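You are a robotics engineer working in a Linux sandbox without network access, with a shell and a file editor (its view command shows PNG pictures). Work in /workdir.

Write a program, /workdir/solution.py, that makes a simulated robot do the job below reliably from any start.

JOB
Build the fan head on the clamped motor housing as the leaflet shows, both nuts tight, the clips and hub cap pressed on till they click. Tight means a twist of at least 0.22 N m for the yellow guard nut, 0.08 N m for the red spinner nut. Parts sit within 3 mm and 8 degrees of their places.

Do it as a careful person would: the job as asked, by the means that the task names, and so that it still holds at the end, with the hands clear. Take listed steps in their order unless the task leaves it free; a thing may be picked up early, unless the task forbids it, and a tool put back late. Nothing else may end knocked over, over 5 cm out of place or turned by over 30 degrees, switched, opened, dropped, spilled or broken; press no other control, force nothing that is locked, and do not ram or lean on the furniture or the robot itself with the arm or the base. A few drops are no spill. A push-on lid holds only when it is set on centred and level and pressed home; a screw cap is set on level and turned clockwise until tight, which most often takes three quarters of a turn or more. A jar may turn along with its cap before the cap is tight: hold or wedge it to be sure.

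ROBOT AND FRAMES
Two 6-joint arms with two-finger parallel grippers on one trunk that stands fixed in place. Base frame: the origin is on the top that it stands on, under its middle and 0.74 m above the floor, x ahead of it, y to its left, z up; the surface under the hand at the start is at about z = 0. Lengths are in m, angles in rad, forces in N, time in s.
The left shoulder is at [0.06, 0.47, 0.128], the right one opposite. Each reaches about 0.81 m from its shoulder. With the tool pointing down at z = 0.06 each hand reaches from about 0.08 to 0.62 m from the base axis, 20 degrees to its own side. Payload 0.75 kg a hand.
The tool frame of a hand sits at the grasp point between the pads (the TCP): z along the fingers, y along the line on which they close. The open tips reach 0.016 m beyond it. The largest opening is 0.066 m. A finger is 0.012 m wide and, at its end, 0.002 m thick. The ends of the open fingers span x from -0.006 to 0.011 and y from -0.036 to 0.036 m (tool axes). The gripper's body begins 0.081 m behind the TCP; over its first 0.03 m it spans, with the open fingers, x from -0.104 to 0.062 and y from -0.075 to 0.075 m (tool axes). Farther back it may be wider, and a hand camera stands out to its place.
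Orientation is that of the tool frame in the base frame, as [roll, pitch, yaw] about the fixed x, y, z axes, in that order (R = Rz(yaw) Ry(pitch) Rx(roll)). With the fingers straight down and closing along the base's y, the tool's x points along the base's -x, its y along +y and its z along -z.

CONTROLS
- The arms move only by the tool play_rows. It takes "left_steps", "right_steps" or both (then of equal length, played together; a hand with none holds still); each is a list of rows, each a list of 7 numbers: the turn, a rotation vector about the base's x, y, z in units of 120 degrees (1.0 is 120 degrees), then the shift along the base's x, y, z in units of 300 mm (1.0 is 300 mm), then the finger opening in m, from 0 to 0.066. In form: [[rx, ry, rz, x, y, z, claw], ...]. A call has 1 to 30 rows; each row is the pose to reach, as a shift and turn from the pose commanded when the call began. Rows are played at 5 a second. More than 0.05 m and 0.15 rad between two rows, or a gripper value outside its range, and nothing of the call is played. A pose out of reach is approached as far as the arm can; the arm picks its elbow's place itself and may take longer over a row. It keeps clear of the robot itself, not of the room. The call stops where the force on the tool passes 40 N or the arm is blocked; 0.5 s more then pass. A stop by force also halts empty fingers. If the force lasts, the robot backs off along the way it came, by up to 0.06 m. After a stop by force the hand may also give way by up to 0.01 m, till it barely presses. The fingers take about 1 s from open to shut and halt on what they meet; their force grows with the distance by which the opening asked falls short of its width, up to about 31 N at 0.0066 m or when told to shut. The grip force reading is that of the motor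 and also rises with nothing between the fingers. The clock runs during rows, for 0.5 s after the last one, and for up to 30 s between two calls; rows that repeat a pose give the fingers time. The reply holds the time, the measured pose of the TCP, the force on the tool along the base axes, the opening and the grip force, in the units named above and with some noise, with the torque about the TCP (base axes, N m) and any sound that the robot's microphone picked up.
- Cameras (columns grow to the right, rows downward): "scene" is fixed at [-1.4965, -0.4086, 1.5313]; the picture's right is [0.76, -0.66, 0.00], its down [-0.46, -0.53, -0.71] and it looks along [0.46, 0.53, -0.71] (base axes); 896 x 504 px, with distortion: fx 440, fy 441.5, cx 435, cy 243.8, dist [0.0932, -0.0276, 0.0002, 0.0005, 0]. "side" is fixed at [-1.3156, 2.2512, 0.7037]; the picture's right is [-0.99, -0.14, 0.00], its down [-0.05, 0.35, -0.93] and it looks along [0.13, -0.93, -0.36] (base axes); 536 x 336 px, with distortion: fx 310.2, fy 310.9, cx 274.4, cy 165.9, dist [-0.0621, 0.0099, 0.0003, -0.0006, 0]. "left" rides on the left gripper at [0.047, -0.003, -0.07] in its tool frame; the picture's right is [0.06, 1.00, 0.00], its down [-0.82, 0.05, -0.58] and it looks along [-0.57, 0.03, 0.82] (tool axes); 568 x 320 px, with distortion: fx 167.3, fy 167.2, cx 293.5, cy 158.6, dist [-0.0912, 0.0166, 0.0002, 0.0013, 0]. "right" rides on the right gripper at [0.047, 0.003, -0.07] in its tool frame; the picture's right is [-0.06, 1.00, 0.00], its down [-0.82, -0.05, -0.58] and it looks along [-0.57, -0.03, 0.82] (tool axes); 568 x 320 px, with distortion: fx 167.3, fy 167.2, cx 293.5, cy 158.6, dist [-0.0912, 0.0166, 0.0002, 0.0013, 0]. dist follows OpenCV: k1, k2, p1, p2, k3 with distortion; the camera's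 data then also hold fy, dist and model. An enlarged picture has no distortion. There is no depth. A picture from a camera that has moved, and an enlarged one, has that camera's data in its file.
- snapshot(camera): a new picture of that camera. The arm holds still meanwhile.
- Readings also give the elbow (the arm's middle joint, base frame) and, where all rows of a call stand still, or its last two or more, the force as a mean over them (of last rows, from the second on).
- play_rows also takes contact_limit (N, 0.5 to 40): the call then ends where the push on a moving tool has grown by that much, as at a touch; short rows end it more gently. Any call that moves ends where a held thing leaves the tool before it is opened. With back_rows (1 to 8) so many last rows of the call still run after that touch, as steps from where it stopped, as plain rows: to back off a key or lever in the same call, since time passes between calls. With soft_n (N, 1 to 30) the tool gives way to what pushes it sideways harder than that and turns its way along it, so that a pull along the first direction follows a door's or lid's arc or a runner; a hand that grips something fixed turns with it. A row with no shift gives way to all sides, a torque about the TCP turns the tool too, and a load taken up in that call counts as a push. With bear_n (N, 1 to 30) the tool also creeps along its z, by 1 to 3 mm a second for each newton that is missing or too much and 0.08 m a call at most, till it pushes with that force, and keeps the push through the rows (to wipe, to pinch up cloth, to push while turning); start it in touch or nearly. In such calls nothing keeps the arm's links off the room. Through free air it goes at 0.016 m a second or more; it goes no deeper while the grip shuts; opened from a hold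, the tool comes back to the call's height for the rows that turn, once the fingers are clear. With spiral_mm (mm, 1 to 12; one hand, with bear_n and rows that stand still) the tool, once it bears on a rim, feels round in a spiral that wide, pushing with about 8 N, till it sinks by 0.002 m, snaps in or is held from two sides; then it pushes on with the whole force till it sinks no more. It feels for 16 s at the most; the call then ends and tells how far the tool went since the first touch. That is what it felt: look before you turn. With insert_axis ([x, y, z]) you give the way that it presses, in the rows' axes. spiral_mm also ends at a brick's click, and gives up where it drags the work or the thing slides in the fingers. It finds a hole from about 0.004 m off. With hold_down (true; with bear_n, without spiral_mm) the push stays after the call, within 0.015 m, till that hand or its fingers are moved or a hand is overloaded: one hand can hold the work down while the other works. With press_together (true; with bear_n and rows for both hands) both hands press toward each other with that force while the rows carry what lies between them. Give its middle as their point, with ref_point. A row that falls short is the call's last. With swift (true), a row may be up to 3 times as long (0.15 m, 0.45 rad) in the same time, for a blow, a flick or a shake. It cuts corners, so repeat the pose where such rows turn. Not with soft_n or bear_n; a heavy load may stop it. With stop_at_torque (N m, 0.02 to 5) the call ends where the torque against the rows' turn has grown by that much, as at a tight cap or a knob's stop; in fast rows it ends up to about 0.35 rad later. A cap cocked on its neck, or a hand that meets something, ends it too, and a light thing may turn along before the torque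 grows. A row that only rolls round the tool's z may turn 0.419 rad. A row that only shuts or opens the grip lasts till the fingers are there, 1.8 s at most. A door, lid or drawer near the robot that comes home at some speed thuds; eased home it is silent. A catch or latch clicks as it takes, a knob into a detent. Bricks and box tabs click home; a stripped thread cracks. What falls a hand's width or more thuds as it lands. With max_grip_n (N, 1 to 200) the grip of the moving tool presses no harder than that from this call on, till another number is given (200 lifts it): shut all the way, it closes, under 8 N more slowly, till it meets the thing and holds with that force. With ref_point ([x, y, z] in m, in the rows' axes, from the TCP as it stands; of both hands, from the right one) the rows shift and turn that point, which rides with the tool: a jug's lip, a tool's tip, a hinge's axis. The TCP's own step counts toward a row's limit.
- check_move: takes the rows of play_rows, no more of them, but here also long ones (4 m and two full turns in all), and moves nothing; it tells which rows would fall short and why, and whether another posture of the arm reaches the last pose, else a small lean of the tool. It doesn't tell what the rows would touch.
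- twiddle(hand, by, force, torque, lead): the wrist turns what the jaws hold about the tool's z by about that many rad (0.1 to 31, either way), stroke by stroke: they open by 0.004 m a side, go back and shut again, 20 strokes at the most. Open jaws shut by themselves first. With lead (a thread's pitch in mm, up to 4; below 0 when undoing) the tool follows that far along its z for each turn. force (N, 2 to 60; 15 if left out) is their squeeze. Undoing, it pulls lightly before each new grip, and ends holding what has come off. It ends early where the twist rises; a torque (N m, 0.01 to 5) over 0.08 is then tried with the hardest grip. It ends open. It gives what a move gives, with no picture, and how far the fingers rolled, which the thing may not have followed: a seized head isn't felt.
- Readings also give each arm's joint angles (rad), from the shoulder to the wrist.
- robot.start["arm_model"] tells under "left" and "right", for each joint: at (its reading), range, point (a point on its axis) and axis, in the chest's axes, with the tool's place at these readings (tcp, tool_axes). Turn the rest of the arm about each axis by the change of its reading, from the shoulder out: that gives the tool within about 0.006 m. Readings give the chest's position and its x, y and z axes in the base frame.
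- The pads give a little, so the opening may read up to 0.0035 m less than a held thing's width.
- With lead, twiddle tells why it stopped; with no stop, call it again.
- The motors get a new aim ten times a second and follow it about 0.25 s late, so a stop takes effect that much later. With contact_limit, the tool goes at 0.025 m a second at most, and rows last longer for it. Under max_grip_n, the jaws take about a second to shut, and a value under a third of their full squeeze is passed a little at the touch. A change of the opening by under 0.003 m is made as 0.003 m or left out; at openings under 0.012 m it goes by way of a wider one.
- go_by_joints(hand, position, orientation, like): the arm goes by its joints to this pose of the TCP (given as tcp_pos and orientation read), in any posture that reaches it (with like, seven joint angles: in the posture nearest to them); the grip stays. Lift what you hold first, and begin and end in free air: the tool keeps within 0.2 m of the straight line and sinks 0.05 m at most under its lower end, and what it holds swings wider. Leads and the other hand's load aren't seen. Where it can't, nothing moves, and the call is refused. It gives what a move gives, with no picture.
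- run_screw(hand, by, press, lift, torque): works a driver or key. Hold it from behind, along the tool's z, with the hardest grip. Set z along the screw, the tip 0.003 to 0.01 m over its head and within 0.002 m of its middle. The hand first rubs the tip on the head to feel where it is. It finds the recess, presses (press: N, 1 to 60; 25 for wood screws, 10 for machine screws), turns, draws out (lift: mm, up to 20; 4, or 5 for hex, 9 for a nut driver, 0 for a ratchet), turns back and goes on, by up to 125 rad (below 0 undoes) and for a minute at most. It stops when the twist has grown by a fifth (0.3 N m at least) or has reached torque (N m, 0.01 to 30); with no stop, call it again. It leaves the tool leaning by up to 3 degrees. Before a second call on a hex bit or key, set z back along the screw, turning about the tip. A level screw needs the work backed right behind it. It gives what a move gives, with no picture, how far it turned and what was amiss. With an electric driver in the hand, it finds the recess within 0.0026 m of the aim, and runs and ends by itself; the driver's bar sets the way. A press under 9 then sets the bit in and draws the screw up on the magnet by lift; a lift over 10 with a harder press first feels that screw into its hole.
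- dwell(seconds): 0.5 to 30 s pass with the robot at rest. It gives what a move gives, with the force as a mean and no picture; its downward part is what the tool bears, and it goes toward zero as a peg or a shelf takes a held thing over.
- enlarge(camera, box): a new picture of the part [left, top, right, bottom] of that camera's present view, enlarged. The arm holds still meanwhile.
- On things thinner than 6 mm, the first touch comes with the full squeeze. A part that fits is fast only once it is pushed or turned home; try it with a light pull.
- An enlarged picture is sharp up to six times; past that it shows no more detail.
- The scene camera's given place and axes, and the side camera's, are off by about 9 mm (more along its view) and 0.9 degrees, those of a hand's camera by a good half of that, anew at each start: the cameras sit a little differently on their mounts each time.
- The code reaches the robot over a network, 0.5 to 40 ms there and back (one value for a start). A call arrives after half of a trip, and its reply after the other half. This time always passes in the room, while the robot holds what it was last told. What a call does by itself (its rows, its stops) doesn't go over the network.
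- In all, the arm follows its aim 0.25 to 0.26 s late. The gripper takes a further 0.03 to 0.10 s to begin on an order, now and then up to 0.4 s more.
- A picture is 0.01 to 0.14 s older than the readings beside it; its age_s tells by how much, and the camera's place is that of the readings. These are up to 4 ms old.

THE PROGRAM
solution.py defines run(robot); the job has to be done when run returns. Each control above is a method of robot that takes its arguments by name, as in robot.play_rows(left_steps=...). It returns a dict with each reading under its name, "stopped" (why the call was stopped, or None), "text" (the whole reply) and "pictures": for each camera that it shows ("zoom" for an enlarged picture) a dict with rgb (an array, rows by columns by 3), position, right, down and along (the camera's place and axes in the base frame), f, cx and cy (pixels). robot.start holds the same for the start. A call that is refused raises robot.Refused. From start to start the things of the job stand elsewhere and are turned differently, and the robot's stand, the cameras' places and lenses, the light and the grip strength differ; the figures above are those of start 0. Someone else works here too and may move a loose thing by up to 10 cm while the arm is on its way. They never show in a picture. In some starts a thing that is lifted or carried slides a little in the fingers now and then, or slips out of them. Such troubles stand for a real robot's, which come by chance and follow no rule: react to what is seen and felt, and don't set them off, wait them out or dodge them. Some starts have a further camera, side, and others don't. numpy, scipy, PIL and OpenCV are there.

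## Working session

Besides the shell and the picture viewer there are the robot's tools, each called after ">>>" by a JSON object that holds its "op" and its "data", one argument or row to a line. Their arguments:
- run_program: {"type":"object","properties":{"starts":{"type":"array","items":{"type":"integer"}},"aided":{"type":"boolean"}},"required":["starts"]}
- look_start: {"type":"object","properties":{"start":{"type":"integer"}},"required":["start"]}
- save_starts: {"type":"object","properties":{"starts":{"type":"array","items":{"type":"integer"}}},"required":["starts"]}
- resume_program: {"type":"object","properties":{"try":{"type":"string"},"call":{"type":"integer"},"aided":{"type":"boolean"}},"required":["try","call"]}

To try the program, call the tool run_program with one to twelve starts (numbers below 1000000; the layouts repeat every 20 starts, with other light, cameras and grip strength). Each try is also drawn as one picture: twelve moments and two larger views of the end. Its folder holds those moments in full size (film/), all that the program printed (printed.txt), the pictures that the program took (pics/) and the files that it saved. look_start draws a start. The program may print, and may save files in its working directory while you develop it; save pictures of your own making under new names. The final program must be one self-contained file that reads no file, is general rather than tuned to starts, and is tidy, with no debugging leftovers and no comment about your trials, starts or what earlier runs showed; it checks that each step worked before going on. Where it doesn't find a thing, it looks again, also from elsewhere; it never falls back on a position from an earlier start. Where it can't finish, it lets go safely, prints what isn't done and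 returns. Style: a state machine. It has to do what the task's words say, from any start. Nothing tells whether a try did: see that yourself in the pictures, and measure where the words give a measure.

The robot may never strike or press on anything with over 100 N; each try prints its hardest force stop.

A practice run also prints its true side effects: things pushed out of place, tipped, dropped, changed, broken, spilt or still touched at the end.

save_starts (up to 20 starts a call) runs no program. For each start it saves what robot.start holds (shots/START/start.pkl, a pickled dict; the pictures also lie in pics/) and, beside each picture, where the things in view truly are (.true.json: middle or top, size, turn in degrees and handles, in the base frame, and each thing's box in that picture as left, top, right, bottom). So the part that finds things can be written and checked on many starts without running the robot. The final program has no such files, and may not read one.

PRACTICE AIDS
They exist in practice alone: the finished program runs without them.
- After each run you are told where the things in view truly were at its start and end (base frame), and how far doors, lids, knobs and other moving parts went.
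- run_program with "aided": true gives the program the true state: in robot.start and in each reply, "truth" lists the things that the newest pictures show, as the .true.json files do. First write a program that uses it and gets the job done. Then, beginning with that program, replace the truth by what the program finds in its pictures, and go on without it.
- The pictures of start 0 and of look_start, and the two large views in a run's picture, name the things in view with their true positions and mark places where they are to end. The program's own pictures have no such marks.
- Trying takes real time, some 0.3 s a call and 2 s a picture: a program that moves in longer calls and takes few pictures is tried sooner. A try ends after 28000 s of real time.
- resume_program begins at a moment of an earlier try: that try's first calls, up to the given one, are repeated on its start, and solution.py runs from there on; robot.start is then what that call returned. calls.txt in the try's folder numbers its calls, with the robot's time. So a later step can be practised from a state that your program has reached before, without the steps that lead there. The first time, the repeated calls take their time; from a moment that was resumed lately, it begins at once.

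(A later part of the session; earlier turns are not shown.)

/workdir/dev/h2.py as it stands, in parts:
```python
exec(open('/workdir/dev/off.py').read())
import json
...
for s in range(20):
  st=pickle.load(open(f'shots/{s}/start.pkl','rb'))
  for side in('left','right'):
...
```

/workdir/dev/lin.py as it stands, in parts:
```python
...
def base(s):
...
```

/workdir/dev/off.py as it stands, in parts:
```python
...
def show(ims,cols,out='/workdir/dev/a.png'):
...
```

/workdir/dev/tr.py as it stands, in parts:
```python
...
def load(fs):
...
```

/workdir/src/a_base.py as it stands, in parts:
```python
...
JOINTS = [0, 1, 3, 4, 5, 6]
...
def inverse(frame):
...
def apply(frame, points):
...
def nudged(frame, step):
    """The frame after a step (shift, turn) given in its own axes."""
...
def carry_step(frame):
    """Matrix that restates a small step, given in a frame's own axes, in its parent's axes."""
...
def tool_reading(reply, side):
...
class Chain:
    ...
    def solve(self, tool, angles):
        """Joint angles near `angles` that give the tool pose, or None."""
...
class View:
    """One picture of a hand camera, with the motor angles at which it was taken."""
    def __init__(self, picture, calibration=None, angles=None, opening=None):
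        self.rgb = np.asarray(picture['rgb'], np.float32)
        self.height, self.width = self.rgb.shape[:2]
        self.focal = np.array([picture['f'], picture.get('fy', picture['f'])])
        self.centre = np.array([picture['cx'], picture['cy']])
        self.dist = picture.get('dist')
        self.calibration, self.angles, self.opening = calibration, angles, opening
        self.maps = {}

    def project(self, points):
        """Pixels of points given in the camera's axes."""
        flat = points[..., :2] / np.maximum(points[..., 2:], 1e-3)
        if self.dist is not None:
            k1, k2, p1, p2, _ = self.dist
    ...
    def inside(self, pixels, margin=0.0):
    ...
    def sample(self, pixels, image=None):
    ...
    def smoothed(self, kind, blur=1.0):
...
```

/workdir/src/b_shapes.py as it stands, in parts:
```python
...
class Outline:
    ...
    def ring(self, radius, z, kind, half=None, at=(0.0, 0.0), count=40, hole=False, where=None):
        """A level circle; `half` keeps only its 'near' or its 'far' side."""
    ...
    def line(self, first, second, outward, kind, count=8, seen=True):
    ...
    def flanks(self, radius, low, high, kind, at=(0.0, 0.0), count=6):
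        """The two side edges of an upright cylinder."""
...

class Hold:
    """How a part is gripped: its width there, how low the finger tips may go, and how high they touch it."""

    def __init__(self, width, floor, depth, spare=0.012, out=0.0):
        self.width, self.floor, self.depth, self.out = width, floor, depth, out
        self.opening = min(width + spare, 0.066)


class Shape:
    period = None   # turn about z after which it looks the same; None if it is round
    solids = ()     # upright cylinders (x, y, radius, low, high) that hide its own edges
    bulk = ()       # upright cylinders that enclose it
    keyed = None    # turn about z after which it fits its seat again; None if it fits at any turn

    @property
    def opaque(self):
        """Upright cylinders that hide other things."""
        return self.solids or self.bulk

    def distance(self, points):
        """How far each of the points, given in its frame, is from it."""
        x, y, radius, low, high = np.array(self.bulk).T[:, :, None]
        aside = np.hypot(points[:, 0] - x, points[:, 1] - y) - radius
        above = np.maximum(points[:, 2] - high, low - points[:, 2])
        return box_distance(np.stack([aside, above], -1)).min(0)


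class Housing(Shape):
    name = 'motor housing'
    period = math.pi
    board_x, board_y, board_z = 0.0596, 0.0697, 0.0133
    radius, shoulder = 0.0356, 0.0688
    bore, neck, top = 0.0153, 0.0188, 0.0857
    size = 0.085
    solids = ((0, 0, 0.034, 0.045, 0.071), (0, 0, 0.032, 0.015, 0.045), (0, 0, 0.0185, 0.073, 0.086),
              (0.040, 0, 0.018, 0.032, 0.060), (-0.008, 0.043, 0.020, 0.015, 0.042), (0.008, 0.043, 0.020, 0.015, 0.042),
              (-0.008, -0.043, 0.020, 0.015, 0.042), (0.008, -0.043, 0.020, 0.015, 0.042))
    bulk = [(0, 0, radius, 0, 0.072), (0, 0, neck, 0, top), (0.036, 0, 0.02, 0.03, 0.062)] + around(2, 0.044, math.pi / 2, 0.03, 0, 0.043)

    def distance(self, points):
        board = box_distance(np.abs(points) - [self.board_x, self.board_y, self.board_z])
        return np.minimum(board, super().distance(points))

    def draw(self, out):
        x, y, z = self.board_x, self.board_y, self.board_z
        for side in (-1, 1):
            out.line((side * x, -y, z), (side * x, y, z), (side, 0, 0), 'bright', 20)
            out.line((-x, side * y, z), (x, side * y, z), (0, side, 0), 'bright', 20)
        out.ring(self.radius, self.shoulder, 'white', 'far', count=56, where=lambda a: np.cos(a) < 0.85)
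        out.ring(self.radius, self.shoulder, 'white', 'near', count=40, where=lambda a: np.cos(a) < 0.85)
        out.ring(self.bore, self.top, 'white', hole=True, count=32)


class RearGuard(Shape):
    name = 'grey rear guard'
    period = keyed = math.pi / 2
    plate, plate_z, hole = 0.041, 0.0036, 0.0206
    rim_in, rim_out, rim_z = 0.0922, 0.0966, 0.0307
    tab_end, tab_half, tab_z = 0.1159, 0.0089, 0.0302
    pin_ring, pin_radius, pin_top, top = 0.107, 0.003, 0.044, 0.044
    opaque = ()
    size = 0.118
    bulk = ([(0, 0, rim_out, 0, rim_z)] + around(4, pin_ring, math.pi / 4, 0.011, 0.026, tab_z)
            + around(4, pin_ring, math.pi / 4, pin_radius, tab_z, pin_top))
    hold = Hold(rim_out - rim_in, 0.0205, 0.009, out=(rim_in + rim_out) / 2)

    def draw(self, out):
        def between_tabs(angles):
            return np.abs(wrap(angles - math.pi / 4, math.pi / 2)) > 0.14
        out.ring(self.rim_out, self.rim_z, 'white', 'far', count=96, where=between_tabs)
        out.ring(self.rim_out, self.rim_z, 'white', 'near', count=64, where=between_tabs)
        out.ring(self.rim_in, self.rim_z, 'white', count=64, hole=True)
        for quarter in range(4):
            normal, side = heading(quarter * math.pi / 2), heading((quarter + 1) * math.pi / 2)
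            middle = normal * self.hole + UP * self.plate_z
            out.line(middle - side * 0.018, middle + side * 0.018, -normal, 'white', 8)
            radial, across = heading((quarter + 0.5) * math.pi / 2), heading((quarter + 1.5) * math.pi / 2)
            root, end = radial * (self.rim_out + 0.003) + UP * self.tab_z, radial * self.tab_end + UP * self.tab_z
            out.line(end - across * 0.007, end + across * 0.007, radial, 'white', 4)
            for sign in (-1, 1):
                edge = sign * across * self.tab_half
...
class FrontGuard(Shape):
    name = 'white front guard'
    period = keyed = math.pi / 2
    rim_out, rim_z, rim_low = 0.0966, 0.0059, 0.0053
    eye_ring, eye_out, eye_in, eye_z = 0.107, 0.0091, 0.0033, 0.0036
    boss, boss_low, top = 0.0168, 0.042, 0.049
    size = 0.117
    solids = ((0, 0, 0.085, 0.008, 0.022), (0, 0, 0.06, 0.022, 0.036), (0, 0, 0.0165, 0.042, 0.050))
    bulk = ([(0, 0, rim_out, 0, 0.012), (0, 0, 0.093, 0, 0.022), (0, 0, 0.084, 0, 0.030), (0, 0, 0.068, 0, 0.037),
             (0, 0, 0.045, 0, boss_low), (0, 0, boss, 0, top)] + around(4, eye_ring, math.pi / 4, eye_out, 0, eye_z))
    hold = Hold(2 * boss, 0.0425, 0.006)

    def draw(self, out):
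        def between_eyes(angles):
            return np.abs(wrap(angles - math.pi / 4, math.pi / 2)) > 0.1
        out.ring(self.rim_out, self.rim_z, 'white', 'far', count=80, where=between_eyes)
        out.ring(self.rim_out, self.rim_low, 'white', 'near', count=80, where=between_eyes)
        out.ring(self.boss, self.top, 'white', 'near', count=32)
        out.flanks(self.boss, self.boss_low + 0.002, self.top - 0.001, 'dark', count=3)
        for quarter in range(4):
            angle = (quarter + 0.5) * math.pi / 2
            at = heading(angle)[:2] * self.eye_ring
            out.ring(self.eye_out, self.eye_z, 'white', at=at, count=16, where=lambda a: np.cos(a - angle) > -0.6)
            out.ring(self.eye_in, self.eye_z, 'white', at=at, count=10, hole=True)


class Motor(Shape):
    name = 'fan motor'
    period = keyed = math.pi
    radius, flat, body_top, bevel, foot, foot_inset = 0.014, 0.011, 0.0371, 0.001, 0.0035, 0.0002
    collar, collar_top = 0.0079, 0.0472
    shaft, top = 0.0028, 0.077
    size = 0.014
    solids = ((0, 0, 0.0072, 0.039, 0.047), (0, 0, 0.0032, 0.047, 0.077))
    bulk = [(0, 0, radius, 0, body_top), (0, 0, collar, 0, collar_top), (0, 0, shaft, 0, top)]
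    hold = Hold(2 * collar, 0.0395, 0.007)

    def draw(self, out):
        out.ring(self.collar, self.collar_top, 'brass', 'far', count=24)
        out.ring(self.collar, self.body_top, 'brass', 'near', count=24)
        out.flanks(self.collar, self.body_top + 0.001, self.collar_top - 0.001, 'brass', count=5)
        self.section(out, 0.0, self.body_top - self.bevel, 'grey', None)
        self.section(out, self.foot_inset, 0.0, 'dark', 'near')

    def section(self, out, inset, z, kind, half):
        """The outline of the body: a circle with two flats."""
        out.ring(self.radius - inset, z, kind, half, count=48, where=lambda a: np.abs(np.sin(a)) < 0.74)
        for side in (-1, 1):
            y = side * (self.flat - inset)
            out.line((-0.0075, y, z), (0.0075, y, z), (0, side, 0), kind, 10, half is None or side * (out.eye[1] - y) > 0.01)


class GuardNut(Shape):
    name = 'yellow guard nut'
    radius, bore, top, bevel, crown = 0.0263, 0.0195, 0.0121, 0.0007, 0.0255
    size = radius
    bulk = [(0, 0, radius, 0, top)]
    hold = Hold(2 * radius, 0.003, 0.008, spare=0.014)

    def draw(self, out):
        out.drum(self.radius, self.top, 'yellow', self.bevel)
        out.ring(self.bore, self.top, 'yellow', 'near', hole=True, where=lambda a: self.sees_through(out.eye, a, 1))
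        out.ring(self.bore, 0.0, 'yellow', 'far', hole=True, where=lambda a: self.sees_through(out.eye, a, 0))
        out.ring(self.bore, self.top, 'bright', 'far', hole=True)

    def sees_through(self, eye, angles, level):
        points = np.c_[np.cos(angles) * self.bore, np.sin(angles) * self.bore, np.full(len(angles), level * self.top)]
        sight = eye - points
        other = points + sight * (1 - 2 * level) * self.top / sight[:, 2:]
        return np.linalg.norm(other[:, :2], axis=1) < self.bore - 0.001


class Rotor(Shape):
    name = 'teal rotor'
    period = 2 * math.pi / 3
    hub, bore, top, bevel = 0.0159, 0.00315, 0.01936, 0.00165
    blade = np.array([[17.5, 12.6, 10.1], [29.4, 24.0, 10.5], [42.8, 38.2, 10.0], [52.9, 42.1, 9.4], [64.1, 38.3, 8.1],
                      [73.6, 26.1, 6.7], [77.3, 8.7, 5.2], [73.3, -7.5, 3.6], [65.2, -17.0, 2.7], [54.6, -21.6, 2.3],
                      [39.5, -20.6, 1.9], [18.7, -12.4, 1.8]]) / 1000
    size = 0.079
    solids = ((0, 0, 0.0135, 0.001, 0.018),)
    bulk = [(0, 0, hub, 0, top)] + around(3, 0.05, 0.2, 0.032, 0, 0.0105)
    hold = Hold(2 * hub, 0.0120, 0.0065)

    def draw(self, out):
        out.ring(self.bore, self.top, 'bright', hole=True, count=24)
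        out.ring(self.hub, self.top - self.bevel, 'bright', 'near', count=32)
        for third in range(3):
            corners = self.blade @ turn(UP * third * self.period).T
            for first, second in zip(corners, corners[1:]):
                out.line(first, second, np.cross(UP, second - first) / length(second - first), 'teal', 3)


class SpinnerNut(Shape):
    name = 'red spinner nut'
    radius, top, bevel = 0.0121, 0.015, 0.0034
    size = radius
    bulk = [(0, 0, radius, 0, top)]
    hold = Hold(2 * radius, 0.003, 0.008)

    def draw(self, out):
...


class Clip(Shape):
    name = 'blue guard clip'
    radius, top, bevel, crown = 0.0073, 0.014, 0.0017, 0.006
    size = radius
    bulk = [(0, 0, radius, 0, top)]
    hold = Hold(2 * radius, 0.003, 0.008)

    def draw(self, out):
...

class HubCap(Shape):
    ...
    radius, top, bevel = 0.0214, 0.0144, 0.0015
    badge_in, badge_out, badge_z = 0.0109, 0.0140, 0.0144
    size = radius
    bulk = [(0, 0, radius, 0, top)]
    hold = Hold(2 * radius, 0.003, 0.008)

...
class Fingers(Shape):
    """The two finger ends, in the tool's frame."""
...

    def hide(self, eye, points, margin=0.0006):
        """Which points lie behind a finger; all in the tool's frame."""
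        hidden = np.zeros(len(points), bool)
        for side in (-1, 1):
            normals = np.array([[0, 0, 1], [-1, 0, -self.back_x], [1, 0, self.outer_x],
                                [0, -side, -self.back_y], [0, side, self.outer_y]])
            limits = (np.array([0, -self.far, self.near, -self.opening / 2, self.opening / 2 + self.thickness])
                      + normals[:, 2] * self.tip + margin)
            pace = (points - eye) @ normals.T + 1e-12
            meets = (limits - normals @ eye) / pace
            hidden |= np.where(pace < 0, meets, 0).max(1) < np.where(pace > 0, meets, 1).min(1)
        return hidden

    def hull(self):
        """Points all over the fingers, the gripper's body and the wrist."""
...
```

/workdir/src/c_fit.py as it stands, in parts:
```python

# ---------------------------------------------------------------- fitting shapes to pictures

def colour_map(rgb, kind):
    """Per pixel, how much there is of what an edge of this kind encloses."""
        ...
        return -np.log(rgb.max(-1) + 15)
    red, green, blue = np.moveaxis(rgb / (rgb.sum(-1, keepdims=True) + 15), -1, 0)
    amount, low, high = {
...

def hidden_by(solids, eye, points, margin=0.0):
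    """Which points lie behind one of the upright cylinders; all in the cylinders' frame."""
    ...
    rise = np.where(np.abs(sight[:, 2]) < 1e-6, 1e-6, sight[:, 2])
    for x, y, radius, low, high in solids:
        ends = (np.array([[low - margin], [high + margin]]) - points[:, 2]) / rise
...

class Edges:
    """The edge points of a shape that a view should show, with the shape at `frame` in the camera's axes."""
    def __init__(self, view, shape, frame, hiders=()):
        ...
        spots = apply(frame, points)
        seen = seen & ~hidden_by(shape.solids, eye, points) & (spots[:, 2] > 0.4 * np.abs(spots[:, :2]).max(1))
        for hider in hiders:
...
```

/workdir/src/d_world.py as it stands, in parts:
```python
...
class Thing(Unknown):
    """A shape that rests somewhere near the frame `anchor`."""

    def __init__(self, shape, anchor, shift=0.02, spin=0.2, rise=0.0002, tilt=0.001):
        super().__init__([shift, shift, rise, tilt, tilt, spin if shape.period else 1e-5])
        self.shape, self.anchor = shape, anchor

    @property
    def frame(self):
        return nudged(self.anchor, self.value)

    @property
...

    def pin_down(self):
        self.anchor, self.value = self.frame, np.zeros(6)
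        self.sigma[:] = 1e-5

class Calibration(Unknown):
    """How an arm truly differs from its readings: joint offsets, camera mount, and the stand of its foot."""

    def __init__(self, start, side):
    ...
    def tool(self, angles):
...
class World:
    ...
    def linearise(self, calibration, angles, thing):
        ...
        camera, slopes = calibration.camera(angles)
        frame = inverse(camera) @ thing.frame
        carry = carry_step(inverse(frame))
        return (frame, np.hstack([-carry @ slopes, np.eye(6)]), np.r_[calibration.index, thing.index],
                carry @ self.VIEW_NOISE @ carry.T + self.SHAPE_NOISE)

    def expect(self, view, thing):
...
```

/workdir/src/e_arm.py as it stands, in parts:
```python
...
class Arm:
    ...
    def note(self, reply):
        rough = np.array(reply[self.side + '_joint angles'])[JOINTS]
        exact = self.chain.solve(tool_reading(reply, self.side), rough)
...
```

View /workdir/dev/a.png

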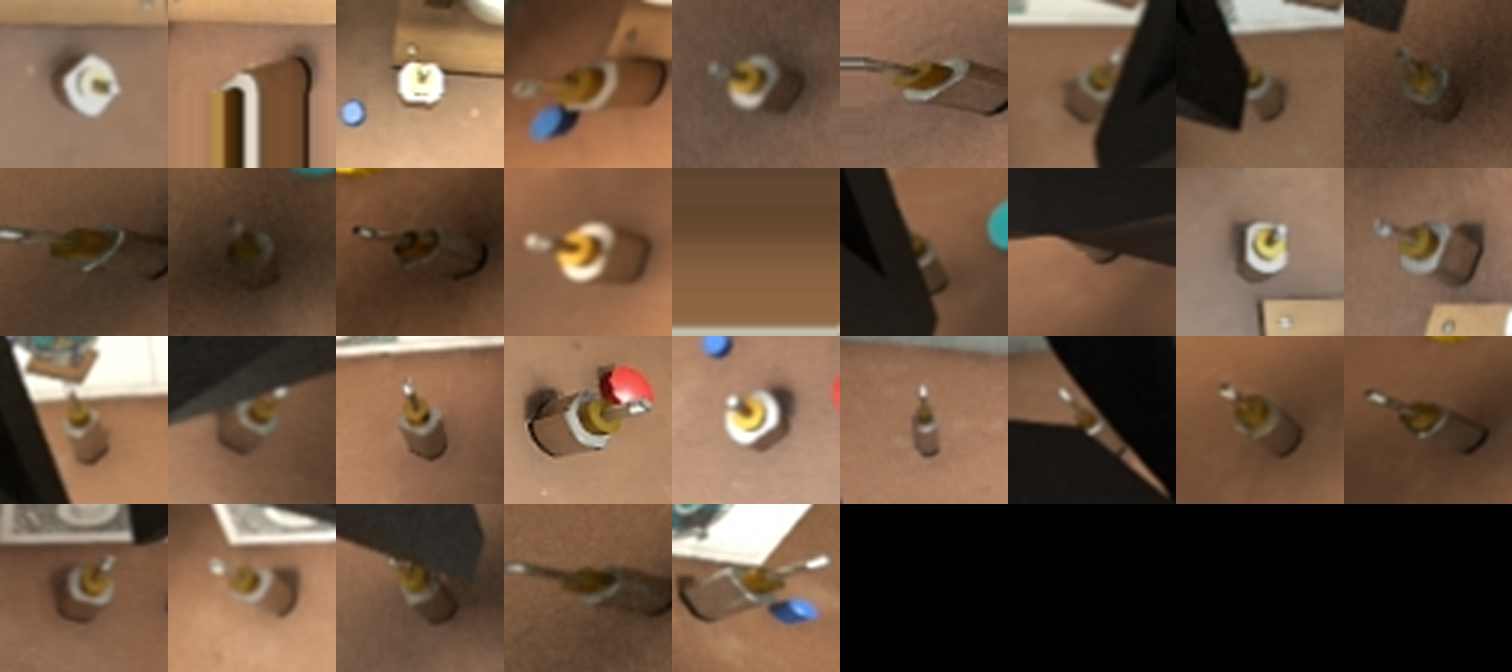

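```bash
cd /workdir && cp -r src src_v1 && python3 - <<'EOF'
import re
def sub(f,a,b,n=1):
    s=open(f).read(); assert s.count(a)>=1,(f,a); open(f,'w').write(s.replace(a,b) if n==0 else s.replace(a,b,n))
A,B,C,D='src/a_base.py','src/b_shapes.py','src/c_fit.py','src/d_world.py'
sub(A,'''        self.maps = {}
''','''        self.maps = {}

    @property
    def camera(self):
        return self.calibration.tool(self.angles) @ self.calibration.mount
''')
s=open(C).read(); i=s.index('def hidden_by'); j=s.index('class Edges'); hb=s[i:j]; open(C,'w').write(s[:i]+s[j:])
hb=hb.replace('def hidden_by(solids,','def behind_cylinders(cylinders,').replace('in solids:','in cylinders:')
sub(C,'hidden_by(shape.solids','behind_cylinders(shape.solids')
sub(B,'class Hold:',hb+'''def behind_block(faces, eye, points, margin=0.0):
    """Which points lie behind a convex block, whose faces are given as outward normal and distance."""
    faces = np.array(faces, float)
    pace = (points - eye) @ faces[:, :3].T + 1e-12
    meets = (faces[:, 3] + margin - faces[:, :3] @ eye) / pace
    return np.where(pace < 0, meets, 0).max(1) < np.where(pace > 0, meets, 1).min(1)


class Cue:
    """What gives a shape away from afar: a colour at some height, in rings (inner, outer, weight) round its middle."""

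    def __init__(self, kind, height, *rings):
        self.kind, self.height, self.rings = kind, height, rings

    def stencil(self, x, y):
        radius = np.hypot(x, y)
        return [((inner <= radius) & (radius < outer), weight) for inner, outer, weight in self.rings]


class StripCue(Cue):
    """The same for a straight edge across x: the rings are strips, and the ends count, too."""

    def __init__(self, kind, half, *strips):
        super().__init__(kind, 0.0, *strips)
        self.half = half

    def stencil(self, x, y):
        return [((near <= x) & (x < far) & (np.abs(y) < self.half), weight) for near, far, weight in self.rings]


class Hold:''')
sub(B,'''    @property
    def opaque(self):
        """Upright cylinders that hide other things."""
        return self.solids or self.bulk
''','''    rough = 0.00015     # how far its true edges stray from the drawn ones

    def hide(self, eye, points, margin=0.0):
        """Which of the points, given in its frame, lie behind it."""
        return behind_cylinders(self.solids or self.bulk, eye, points, margin)
''')
sub(B,"at any turn\n\n    rough","at any turn\n    rough")
sub(B,'''    size = 0.085
''','''    size = 0.085
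    cue = Cue('pale', shoulder, (0, 0.034, 1), (0.048, 0.062, -1))
''')
sub(B,"    name = 'motor housing'\n    period = math.pi","    name = 'motor housing'\n    period = 2 * math.pi")
sub(B,'''    opaque = ()
    size = 0.118
''','''    size = 0.118
    cue = Cue('pale', 0.02, (0, 0.016, -0.3), (0.026, 0.098, 1.6), (0.106, 0.125, -1.3))
''')
sub(B,'''    hold = Hold(rim_out - rim_in, 0.0205, 0.009, out=(rim_in + rim_out) / 2)
''','''    hold = Hold(rim_out - rim_in, 0.0205, 0.009, out=(rim_in + rim_out) / 2)

    def hide(self, eye, points, margin=0.0):
        """The plate hides what lies under it, but for its hole."""
        share = (self.plate_z - points[:, 2:]) / (eye[2] - points[:, 2:] + 1e-12)
        crossing = points + share * (eye - points)
        return ((share[:, 0] > 0) & (np.hypot(crossing[:, 0], crossing[:, 1]) < self.plate + margin)
                & (np.abs(crossing[:, :2]).max(1) > self.hole - margin))
''')
sub(B,'''    size = 0.117
''','''    size = 0.117
    cue = Cue('pale', 0.02, (0, 0.025, 0.3), (0.026, 0.094, 1.0), (0.106, 0.125, -1.3))
''')
sub(B,"boss, boss_low, top = 0.0168, 0.042, 0.049","boss, boss_low, boss_edge, top = 0.0168, 0.040, 0.049, 0.051")
sub(B,"        out.ring(self.boss, self.top, 'white', 'near', count=32)\n        out.flanks(self.boss, self.boss_low + 0.002, self.top - 0.001, 'dark', count=3)\n","        out.ring(self.boss, self.boss_edge, 'white', 'near', count=32)\n")
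sub(B,'''    size = 0.014
''','''    size = 0.014
    cue = Cue('brass', 0.044, (0, 0.008, 1), (0.013, 0.022, -1))
''')
sub(B,'''    size = radius
    bulk = [(0, 0, radius, 0, top)]
    hold = Hold(2 * radius, 0.003, 0.008, spare=0.014)''','''    size, rough = radius, 0.0003
    cue = Cue('yellow', 0.008, (0, 0.012, -0.5), (0.018, 0.027, 1), (0.033, 0.042, -0.5))
    bulk = [(0, 0, radius, 0, top)]
    hold = Hold(2 * radius, 0.0045, 0.007, spare=0.014)''')
sub(B,'''    size = 0.079
''','''    size = 0.079
    cue = Cue('teal', 0.008, (0, 0.016, 0.5), (0.035, 0.072, 1.0), (0.083, 0.1, -1.5))
''')
sub(B,'''    radius, top, bevel = 0.0121, 0.015, 0.0034
    size = radius
''','''    radius, top, bevel = 0.0121, 0.015, 0.0034
    size, rough = radius, 0.0004
    cue = Cue('red', 0.009, (0, 0.011, 1), (0.018, 0.027, -1))
''')
sub(B,'''    radius, top, bevel, crown = 0.0073, 0.014, 0.0017, 0.006
    size = radius
''','''    radius, top, bevel = 0.00745, 0.014, 0.0017
    size = radius
    cue = Cue('blue', 0.008, (0, 0.007, 1), (0.014, 0.022, -1))
''')
sub(B,'''    badge_in, badge_out, badge_z = 0.0109, 0.0140, 0.0144
    size = radius
''','''    badge_in, badge_out, badge_z = 0.0109, 0.0140, 0.0144
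    size = radius
    cue = Cue('teal', 0.009, (0, 0.02, 1), (0.028, 0.04, -2))
''')
sub(B,'''    period = 2 * math.pi
    half, top, slant, prop = 0.21, 0.265, 0.45, 0.193
    size = 0.25
''','''    period = 0.6
    half, top, slant, prop = 0.21, 0.265, 0.45, 0.193
    size, rough = 0.25, 0.001
    cue = StripCue('pale', half, (0.002, 0.07, 1), (-0.04, -0.002, -1))

    def draw(self, out):
        crest = np.array([self.top * math.tan(self.slant), 0, self.top])
        left = np.array([0, self.half, 0])
        out.line(-left, left, -crest, 'white', 40)
        out.line(crest - left, crest + left, crest, 'white', 16)
        for side in (-1, 1):
            out.line(side * left, side * left + crest * 0.25, side * left, 'white', 10)
            out.line(side * left + crest * 0.25, side * left + crest, side * left, 'white', 10)

    def hide(self, eye, points, margin=0.0):
        faces = [(-math.cos(self.slant), 0, math.sin(self.slant), 0), (1, 0, 0, self.prop),
                 (0, 1, 0, self.half), (0, -1, 0, self.half), (0, 0, 1, self.top)]
        return behind_block(faces, eye, points, margin)
''')
s=open(B).read(); i=s.index('    def hide(self, eye, points, margin=0.0006)'); j=s.index('    def hull(self):')
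open(B,'w').write(s[:i]+'''    def hide(self, eye, points, margin=0.0006):
        hidden = np.zeros(len(points), bool)
        half = self.opening / 2
        for side in (-1, 1):
            finger = np.array([(0, 0, 1, 0), (-1, 0, -self.back_x, -self.far), (1, 0, self.outer_x, self.near),
                               (0, -side, -self.back_y, -half), (0, side, self.outer_y, half + self.thickness)])
            finger[:, 3] += finger[:, 2] * self.tip
            carriage = [(1, 0, 0, 0.021), (0, 0, 1, -0.034), (0, -side, 0, -half - 0.012)]
            hidden |= behind_block(finger, eye, points, margin) | behind_block(carriage, eye, points, margin)
        return hidden

'''+s[j:])
sub(C,'''    red, green, blue = np.moveaxis''','''    if kind == 'pale':
        return colour_map(rgb, 'grey') * np.clip((rgb.min(-1) - 55) / 40, 0, 1)
    red, green, blue = np.moveaxis''')
open(C,'a').write('''

class Chart:
    """The bench top seen from above, for finding where a picture hints at a shape."""
    CELL = 0.003
    X, Y = np.meshgrid(np.arange(0.02, 0.72, CELL), np.arange(-0.56, 0.56, CELL), indexing='ij')

    def __init__(self, view, cue, hiders):
        spots = apply(inverse(view.camera), np.c_[self.X.ravel(), self.Y.ravel(), np.full(self.X.size, cue.height)])
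        pixels = view.project(spots)
        seen = (spots[:, 2] > 0.5 * np.abs(spots[:, :2]).max(1)) & view.inside(pixels)
        for hider in hiders:
            seen[seen] = ~hider(spots[seen])
        seen = seen.reshape(self.X.shape).astype(np.float32)
        amount = view.sample(pixels.reshape(*self.X.shape, 2), view.smoothed(cue.kind, 0.5)) * seen
        ticks = np.arange(-72, 73) * self.CELL
        self.score = np.zeros(self.X.shape)
        for area, weight in cue.stencil(*np.meshgrid(ticks, ticks, indexing='ij')):
            kernel = (area / area.sum()).astype(np.float32)
            cover, total = (cv2.filter2D(image, -1, kernel, borderType=cv2.BORDER_CONSTANT) for image in (seen, amount))
            self.score += np.where(cover > 0.5, weight * total / np.maximum(cover, 0.5), -1)

    def peaks(self, apart, least=0.22):
        """The best places, best first."""
        score = self.score.copy()
        while score.max() > least:
            best = np.unravel_index(np.argmax(score), score.shape)
            yield self.X[best], self.Y[best]
            score[np.hypot(self.X - self.X[best], self.Y - self.Y[best]) < apart] = 0
''')
sub(D,'''    """A shape that rests somewhere near the frame `anchor`."""

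    def __init__(self, shape, anchor, shift=0.02, spin=0.2, rise=0.0002, tilt=0.001):
        super().__init__([shift, shift, rise, tilt, tilt, spin if shape.period else 1e-5])
        self.shape, self.anchor = shape, anchor

    @property
    def frame(self):
        return nudged(self.anchor, self.value)
''','''    """A shape that rests near the frame `anchor`, on the bench or on the thing `base`."""

    def __init__(self, shape, anchor, base=None, shift=0.02, spin=0.2, rise=0.0002, tilt=0.001):
        super().__init__([shift, shift, rise, tilt, tilt, spin if shape.period else 1e-5])
        self.shape, self.anchor, self.base = shape, anchor, base

    @property
    def frame(self):
        own = nudged(self.anchor, self.value)
        return own if self.base is None else self.base.frame @ own

    @property
    def stack(self):
        return [self] + ([] if self.base is None else self.base.stack)
''')
s=open(D).read(); i=s.index('\n    def pin_down'); j=s.index('\n\nclass Calibration'); open(D,'w').write(s[:i]+s[j:])
sub(D,'''        frame = inverse(camera) @ thing.frame
        carry = carry_step(inverse(frame))
        return (frame, np.hstack([-carry @ slopes, np.eye(6)]), np.r_[calibration.index, thing.index],
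                carry @ self.VIEW_NOISE @ carry.T + self.SHAPE_NOISE)
''','''        back = inverse(thing.frame)
        carry = carry_step(back @ camera)
        slopes = np.hstack([-carry @ slopes, np.eye(6)] + [carry_step(back @ base.frame) for base in thing.stack[1:]])
        index = np.concatenate([unknown.index for unknown in (calibration, *thing.stack)])
        return inverse(back @ camera), slopes, index, carry @ self.VIEW_NOISE @ carry.T + self.SHAPE_NOISE
''')
EOF
cat > dev/h3.py <<'EOF'
exec(open('/workdir/dev/off.py').read())
import json,time,itertools
ims=[];stat={}
for s in map(int,sys.argv[1].split(',')):
  st=pickle.load(open(f'shots/{s}/start.pkl','rb'))
  for side in('left','right'):
    cal=Calibration(st,side);v=View(st['pictures'][side],cal,cal.chain.solve(tool_reading(st,side),np.array(st[side+'_joint angles'])[JOINTS]),.066)
    m=cal.mount;hid=[lambda p:Fingers(.066).hide(m[:3,3],apply(m,p),0.002)];a=np.ascontiguousarray(v.rgb[::-1,::-1,::-1].astype(np.uint8));a=cv2.resize(a,None,fx=1,fy=1)
    for c,tag in((Leaflet,'L'),(Housing,'H'),(RearGuard,'R'),(FrontGuard,'F'),(Motor,'m'),(GuardNut,'y'),(Rotor,'t'),(SpinnerNut,'r'),(Clip,'c'),(HubCap,'h')):
        if tag not in sys.argv[2]: continue
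        ch=Chart(v,c.cue,hid)
        for k,(x,y) in enumerate(itertools.islice(ch.peaks(max(c.size,0.02)),4 if c is Clip else 3)):
            p=v.project(apply(inverse(v.camera),[x,y,c.cue.height]));p=(int(567-p[0]),int(319-p[1]));sc=ch.score[int(round((x-.02)/.003)),int(round((y+.56)/.003))]
            col=(0,255,0) if k==0 else (255,0,255);cv2.circle(a,p,2,col,-1);cv2.putText(a,'%s%d'%(tag,sc*100),(p[0]+4,p[1]+(12 if tag in 'Fh' else -3)),0,.4,col,1)
    ims.append(a)
show(ims,3)
EOF
time python3 dev/h3.py 0,1,2,3,5,6 LHRF
```

```text
real	0m3.147s
user	0m5.887s
sys	0m0.267s
```

View /workdir/dev/a.png

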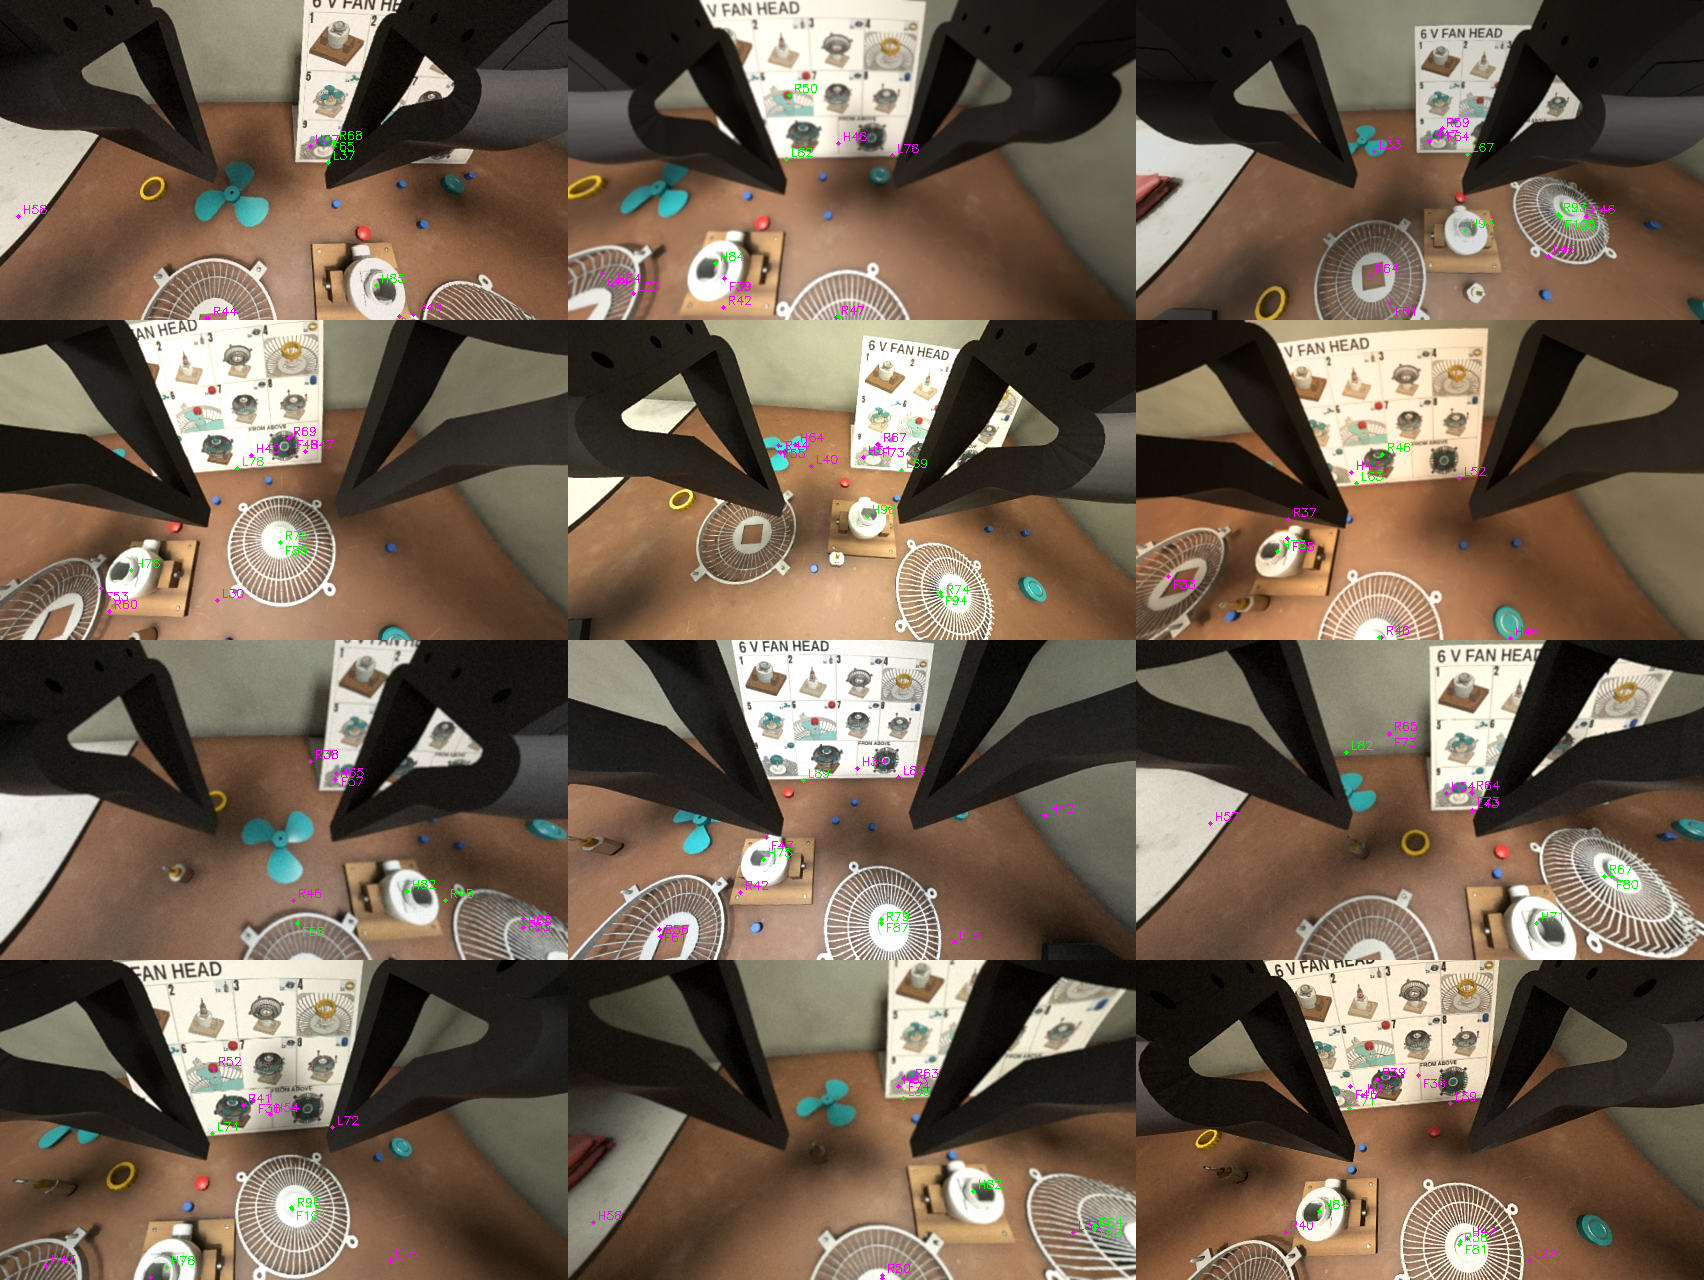

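```bash
cd /workdir && for r in 016 017 018 021 022; do echo == $r; grep -hE "tight|stroke|REPLY|step|True|False" runs/${r}_start4/log.txt | sed 's/  */ /g' | cut -c1-150 | tail -12; done
```

```text
== 016
[106 169] 0.5 2.5 ['fingers rolled: 0.506', 'strokes: 1'] [ 1.08 0.58 1.15 -0.09 1.42 -0.4 ]
[107 176] 1.2 2.5 ['fingers rolled: 1.204', 'strokes: 2'] [ 1.08 0.58 1.15 -0.09 1.42 -1.6 ]
[108 198] 2.0 None ['fingers rolled: 2.007', 'strokes: 3'] [ 1.08 0.58 1.16 -0.08 1.41 -2.52]
[109 260] 3.0 2.5 ['fingers rolled: 0.454', 'strokes: 3'] [ 1.09 0.59 1.17 -0.11 1.4 -3.01]
== 017
[106 168] 0 True [ 1.08 0.59 1.14 -0.09 1.44 -2.69] []
[106 168] stroke tcp [315.27 29.66 99.43] F [-2.7 3.8 7.4] T [0.01, -0.01, 0.09] w 51.1 gf 32.8
[112 192] 1 True [ 1.08 0.59 1.15 -0.09 1.42 -2.69] []
[112 192] stroke tcp [316.14 29.27 97.17] F [-1. 2. 6.6] T [0.23, 0.15, 0.07] w 51.1 gf 32.8
[118 214] 2 True [ 1.08 0.59 1.16 -0.09 1.41 -2.69] []
[118 214] stroke tcp [314.94 29.73 91.17] F [-2.2 3.1 8.3] T [0.0, 0.07, 0.07] w 51.9 gf 32.5
[123 230] REPLY play_rows stopped in row 12 (left hand): the torque grew by the amount asked; the commanded pose is now the measured one {}
[123 230] 3 False [ 1.08 0.59 1.17 -0.09 1.4 1.27] ['stopped in row 12 (left hand): the torque grew by the amount asked; the commanded pose is now the
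[123 230] stroke tcp [315.91 29.55 89.78] F [ 1.7 -4.3 3.8] T [-0.04, 0.0, -0.1] w 51.9 gf 33.1
== 018
[106 169] 0 True [ 1.08 0.59 1.13 -0.09 1.44 -2.7 ]
[106 169] stroke tcp [315.27 29.55 99.44] F [-8.5 14.6 -3.2] T [-0.25, -0.21, 0.05] w 51.1 gf 32.8
[113 195] 1 True [ 1.08 0.6 1.13 -0.09 1.44 -2.69]
[113 195] stroke tcp [316.61 28.42 96.16] F [ 3.4 -4.1 3.6] T [0.32, 0.07, 0.11] w 51.1 gf 32.7
[120 221] 2 True [ 1.08 0.6 1.14 -0.09 1.42 -2.69]
[120 221] stroke tcp [316.33 28.72 94.37] F [-4.7 6.7 -0.6] T [0.13, -0.21, 0.04] w 51.5 gf 32.4
[127 245] REPLY play_rows stopped in row 19 (left hand): the torque grew by the amount asked; the commanded pose is now the measured one {}
[127 245] 3 False [ 1.08 0.59 1.16 -0.09 1.42 -2.66]
[127 245] stroke tcp [315.23 29.46 93.94] F [-2. 4.5 -0.1] T [0.04, -0.38, -0.28] w 51.9 gf 32.6
== 021
[208 368] 0 True [ 1.08 0.56 1.05 -0.09 1.55 -2.59] 2.955299859464018
[208 368] stroke tcp [315.03 30.21 143.15] F [-6. 12.4 -6.9] T [-0.39, -0.23, 0.0] w 24.2 gf 32.9
[216 394] 1 True [ 1.08 0.57 1.04 -0.09 1.56 -2.59] 8.148821773722224
[216 394] stroke tcp [314.64 29.52 142.73] F [-0.8 0.8 -0.1] T [-0.04, -0.19, 0.02] w 23.8 gf 33.1
[224 417] 2 True [ 1.08 0.57 1.04 -0.09 1.55 -2.59] 13.342966290835275
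[224 417] stroke tcp [315.25 29.43 141.32] F [ 1.7 -4.4 3.8] T [0.17, -0.01, 0.05] w 23.8 gf 33.0
[232 441] 3 True [ 1.08 0.57 1.05 -0.09 1.53 -2.59] 18.53215580400287
[232 441] stroke tcp [316.21 28.9 138.11] F [ 5. -9.4 8. ] T [0.37, 0.03, 0.09] w 23.4 gf 33.0
[240 465] 4 True [ 1.08 0.57 1.04 -0.09 1.54 -2.59] 23.730653683470386
[240 465] stroke tcp [315.79 29. 137.59] F [ 1.1 -1.1 1.8] T [0.33, 0.13, 0.04] w 23.4 gf 32.9
[248 491] 5 True [ 1.08 0.57 1.06 -0.09 1.53 -2.59] 28.925061467567758
[248 491] stroke tcp [314.77 29.27 134.88] F [ 0.4 -2.1 2.5] T [0.33, -0.02, 0.04] w 23.4 gf 33.0
== 022
[260 521] 0 True [ 1.08 0.57 1.05 -0.09 1.53 -2.59] 5.190557076412977
[260 521] stroke tcp [315.91 27.93 137.77] F [ 1.6 -2.1 3.5] T [0.32, 0.11, 0.08] w 23.4 gf 32.7
[268 546] REPLY play_rows stopped in row 8 (left hand): the torque grew by the amount asked; the commanded pose is now the measured one {}
[268 546] 1 False [ 1.08 0.57 1.05 -0.08 1.53 -1.13] 8.92311332540036
[268 546] stroke tcp [315.8 28.97 135.82] F [-2.3 4.6 0. ] T [-0.18, -0.24, -0.05] w 23.8 gf 32.9
```

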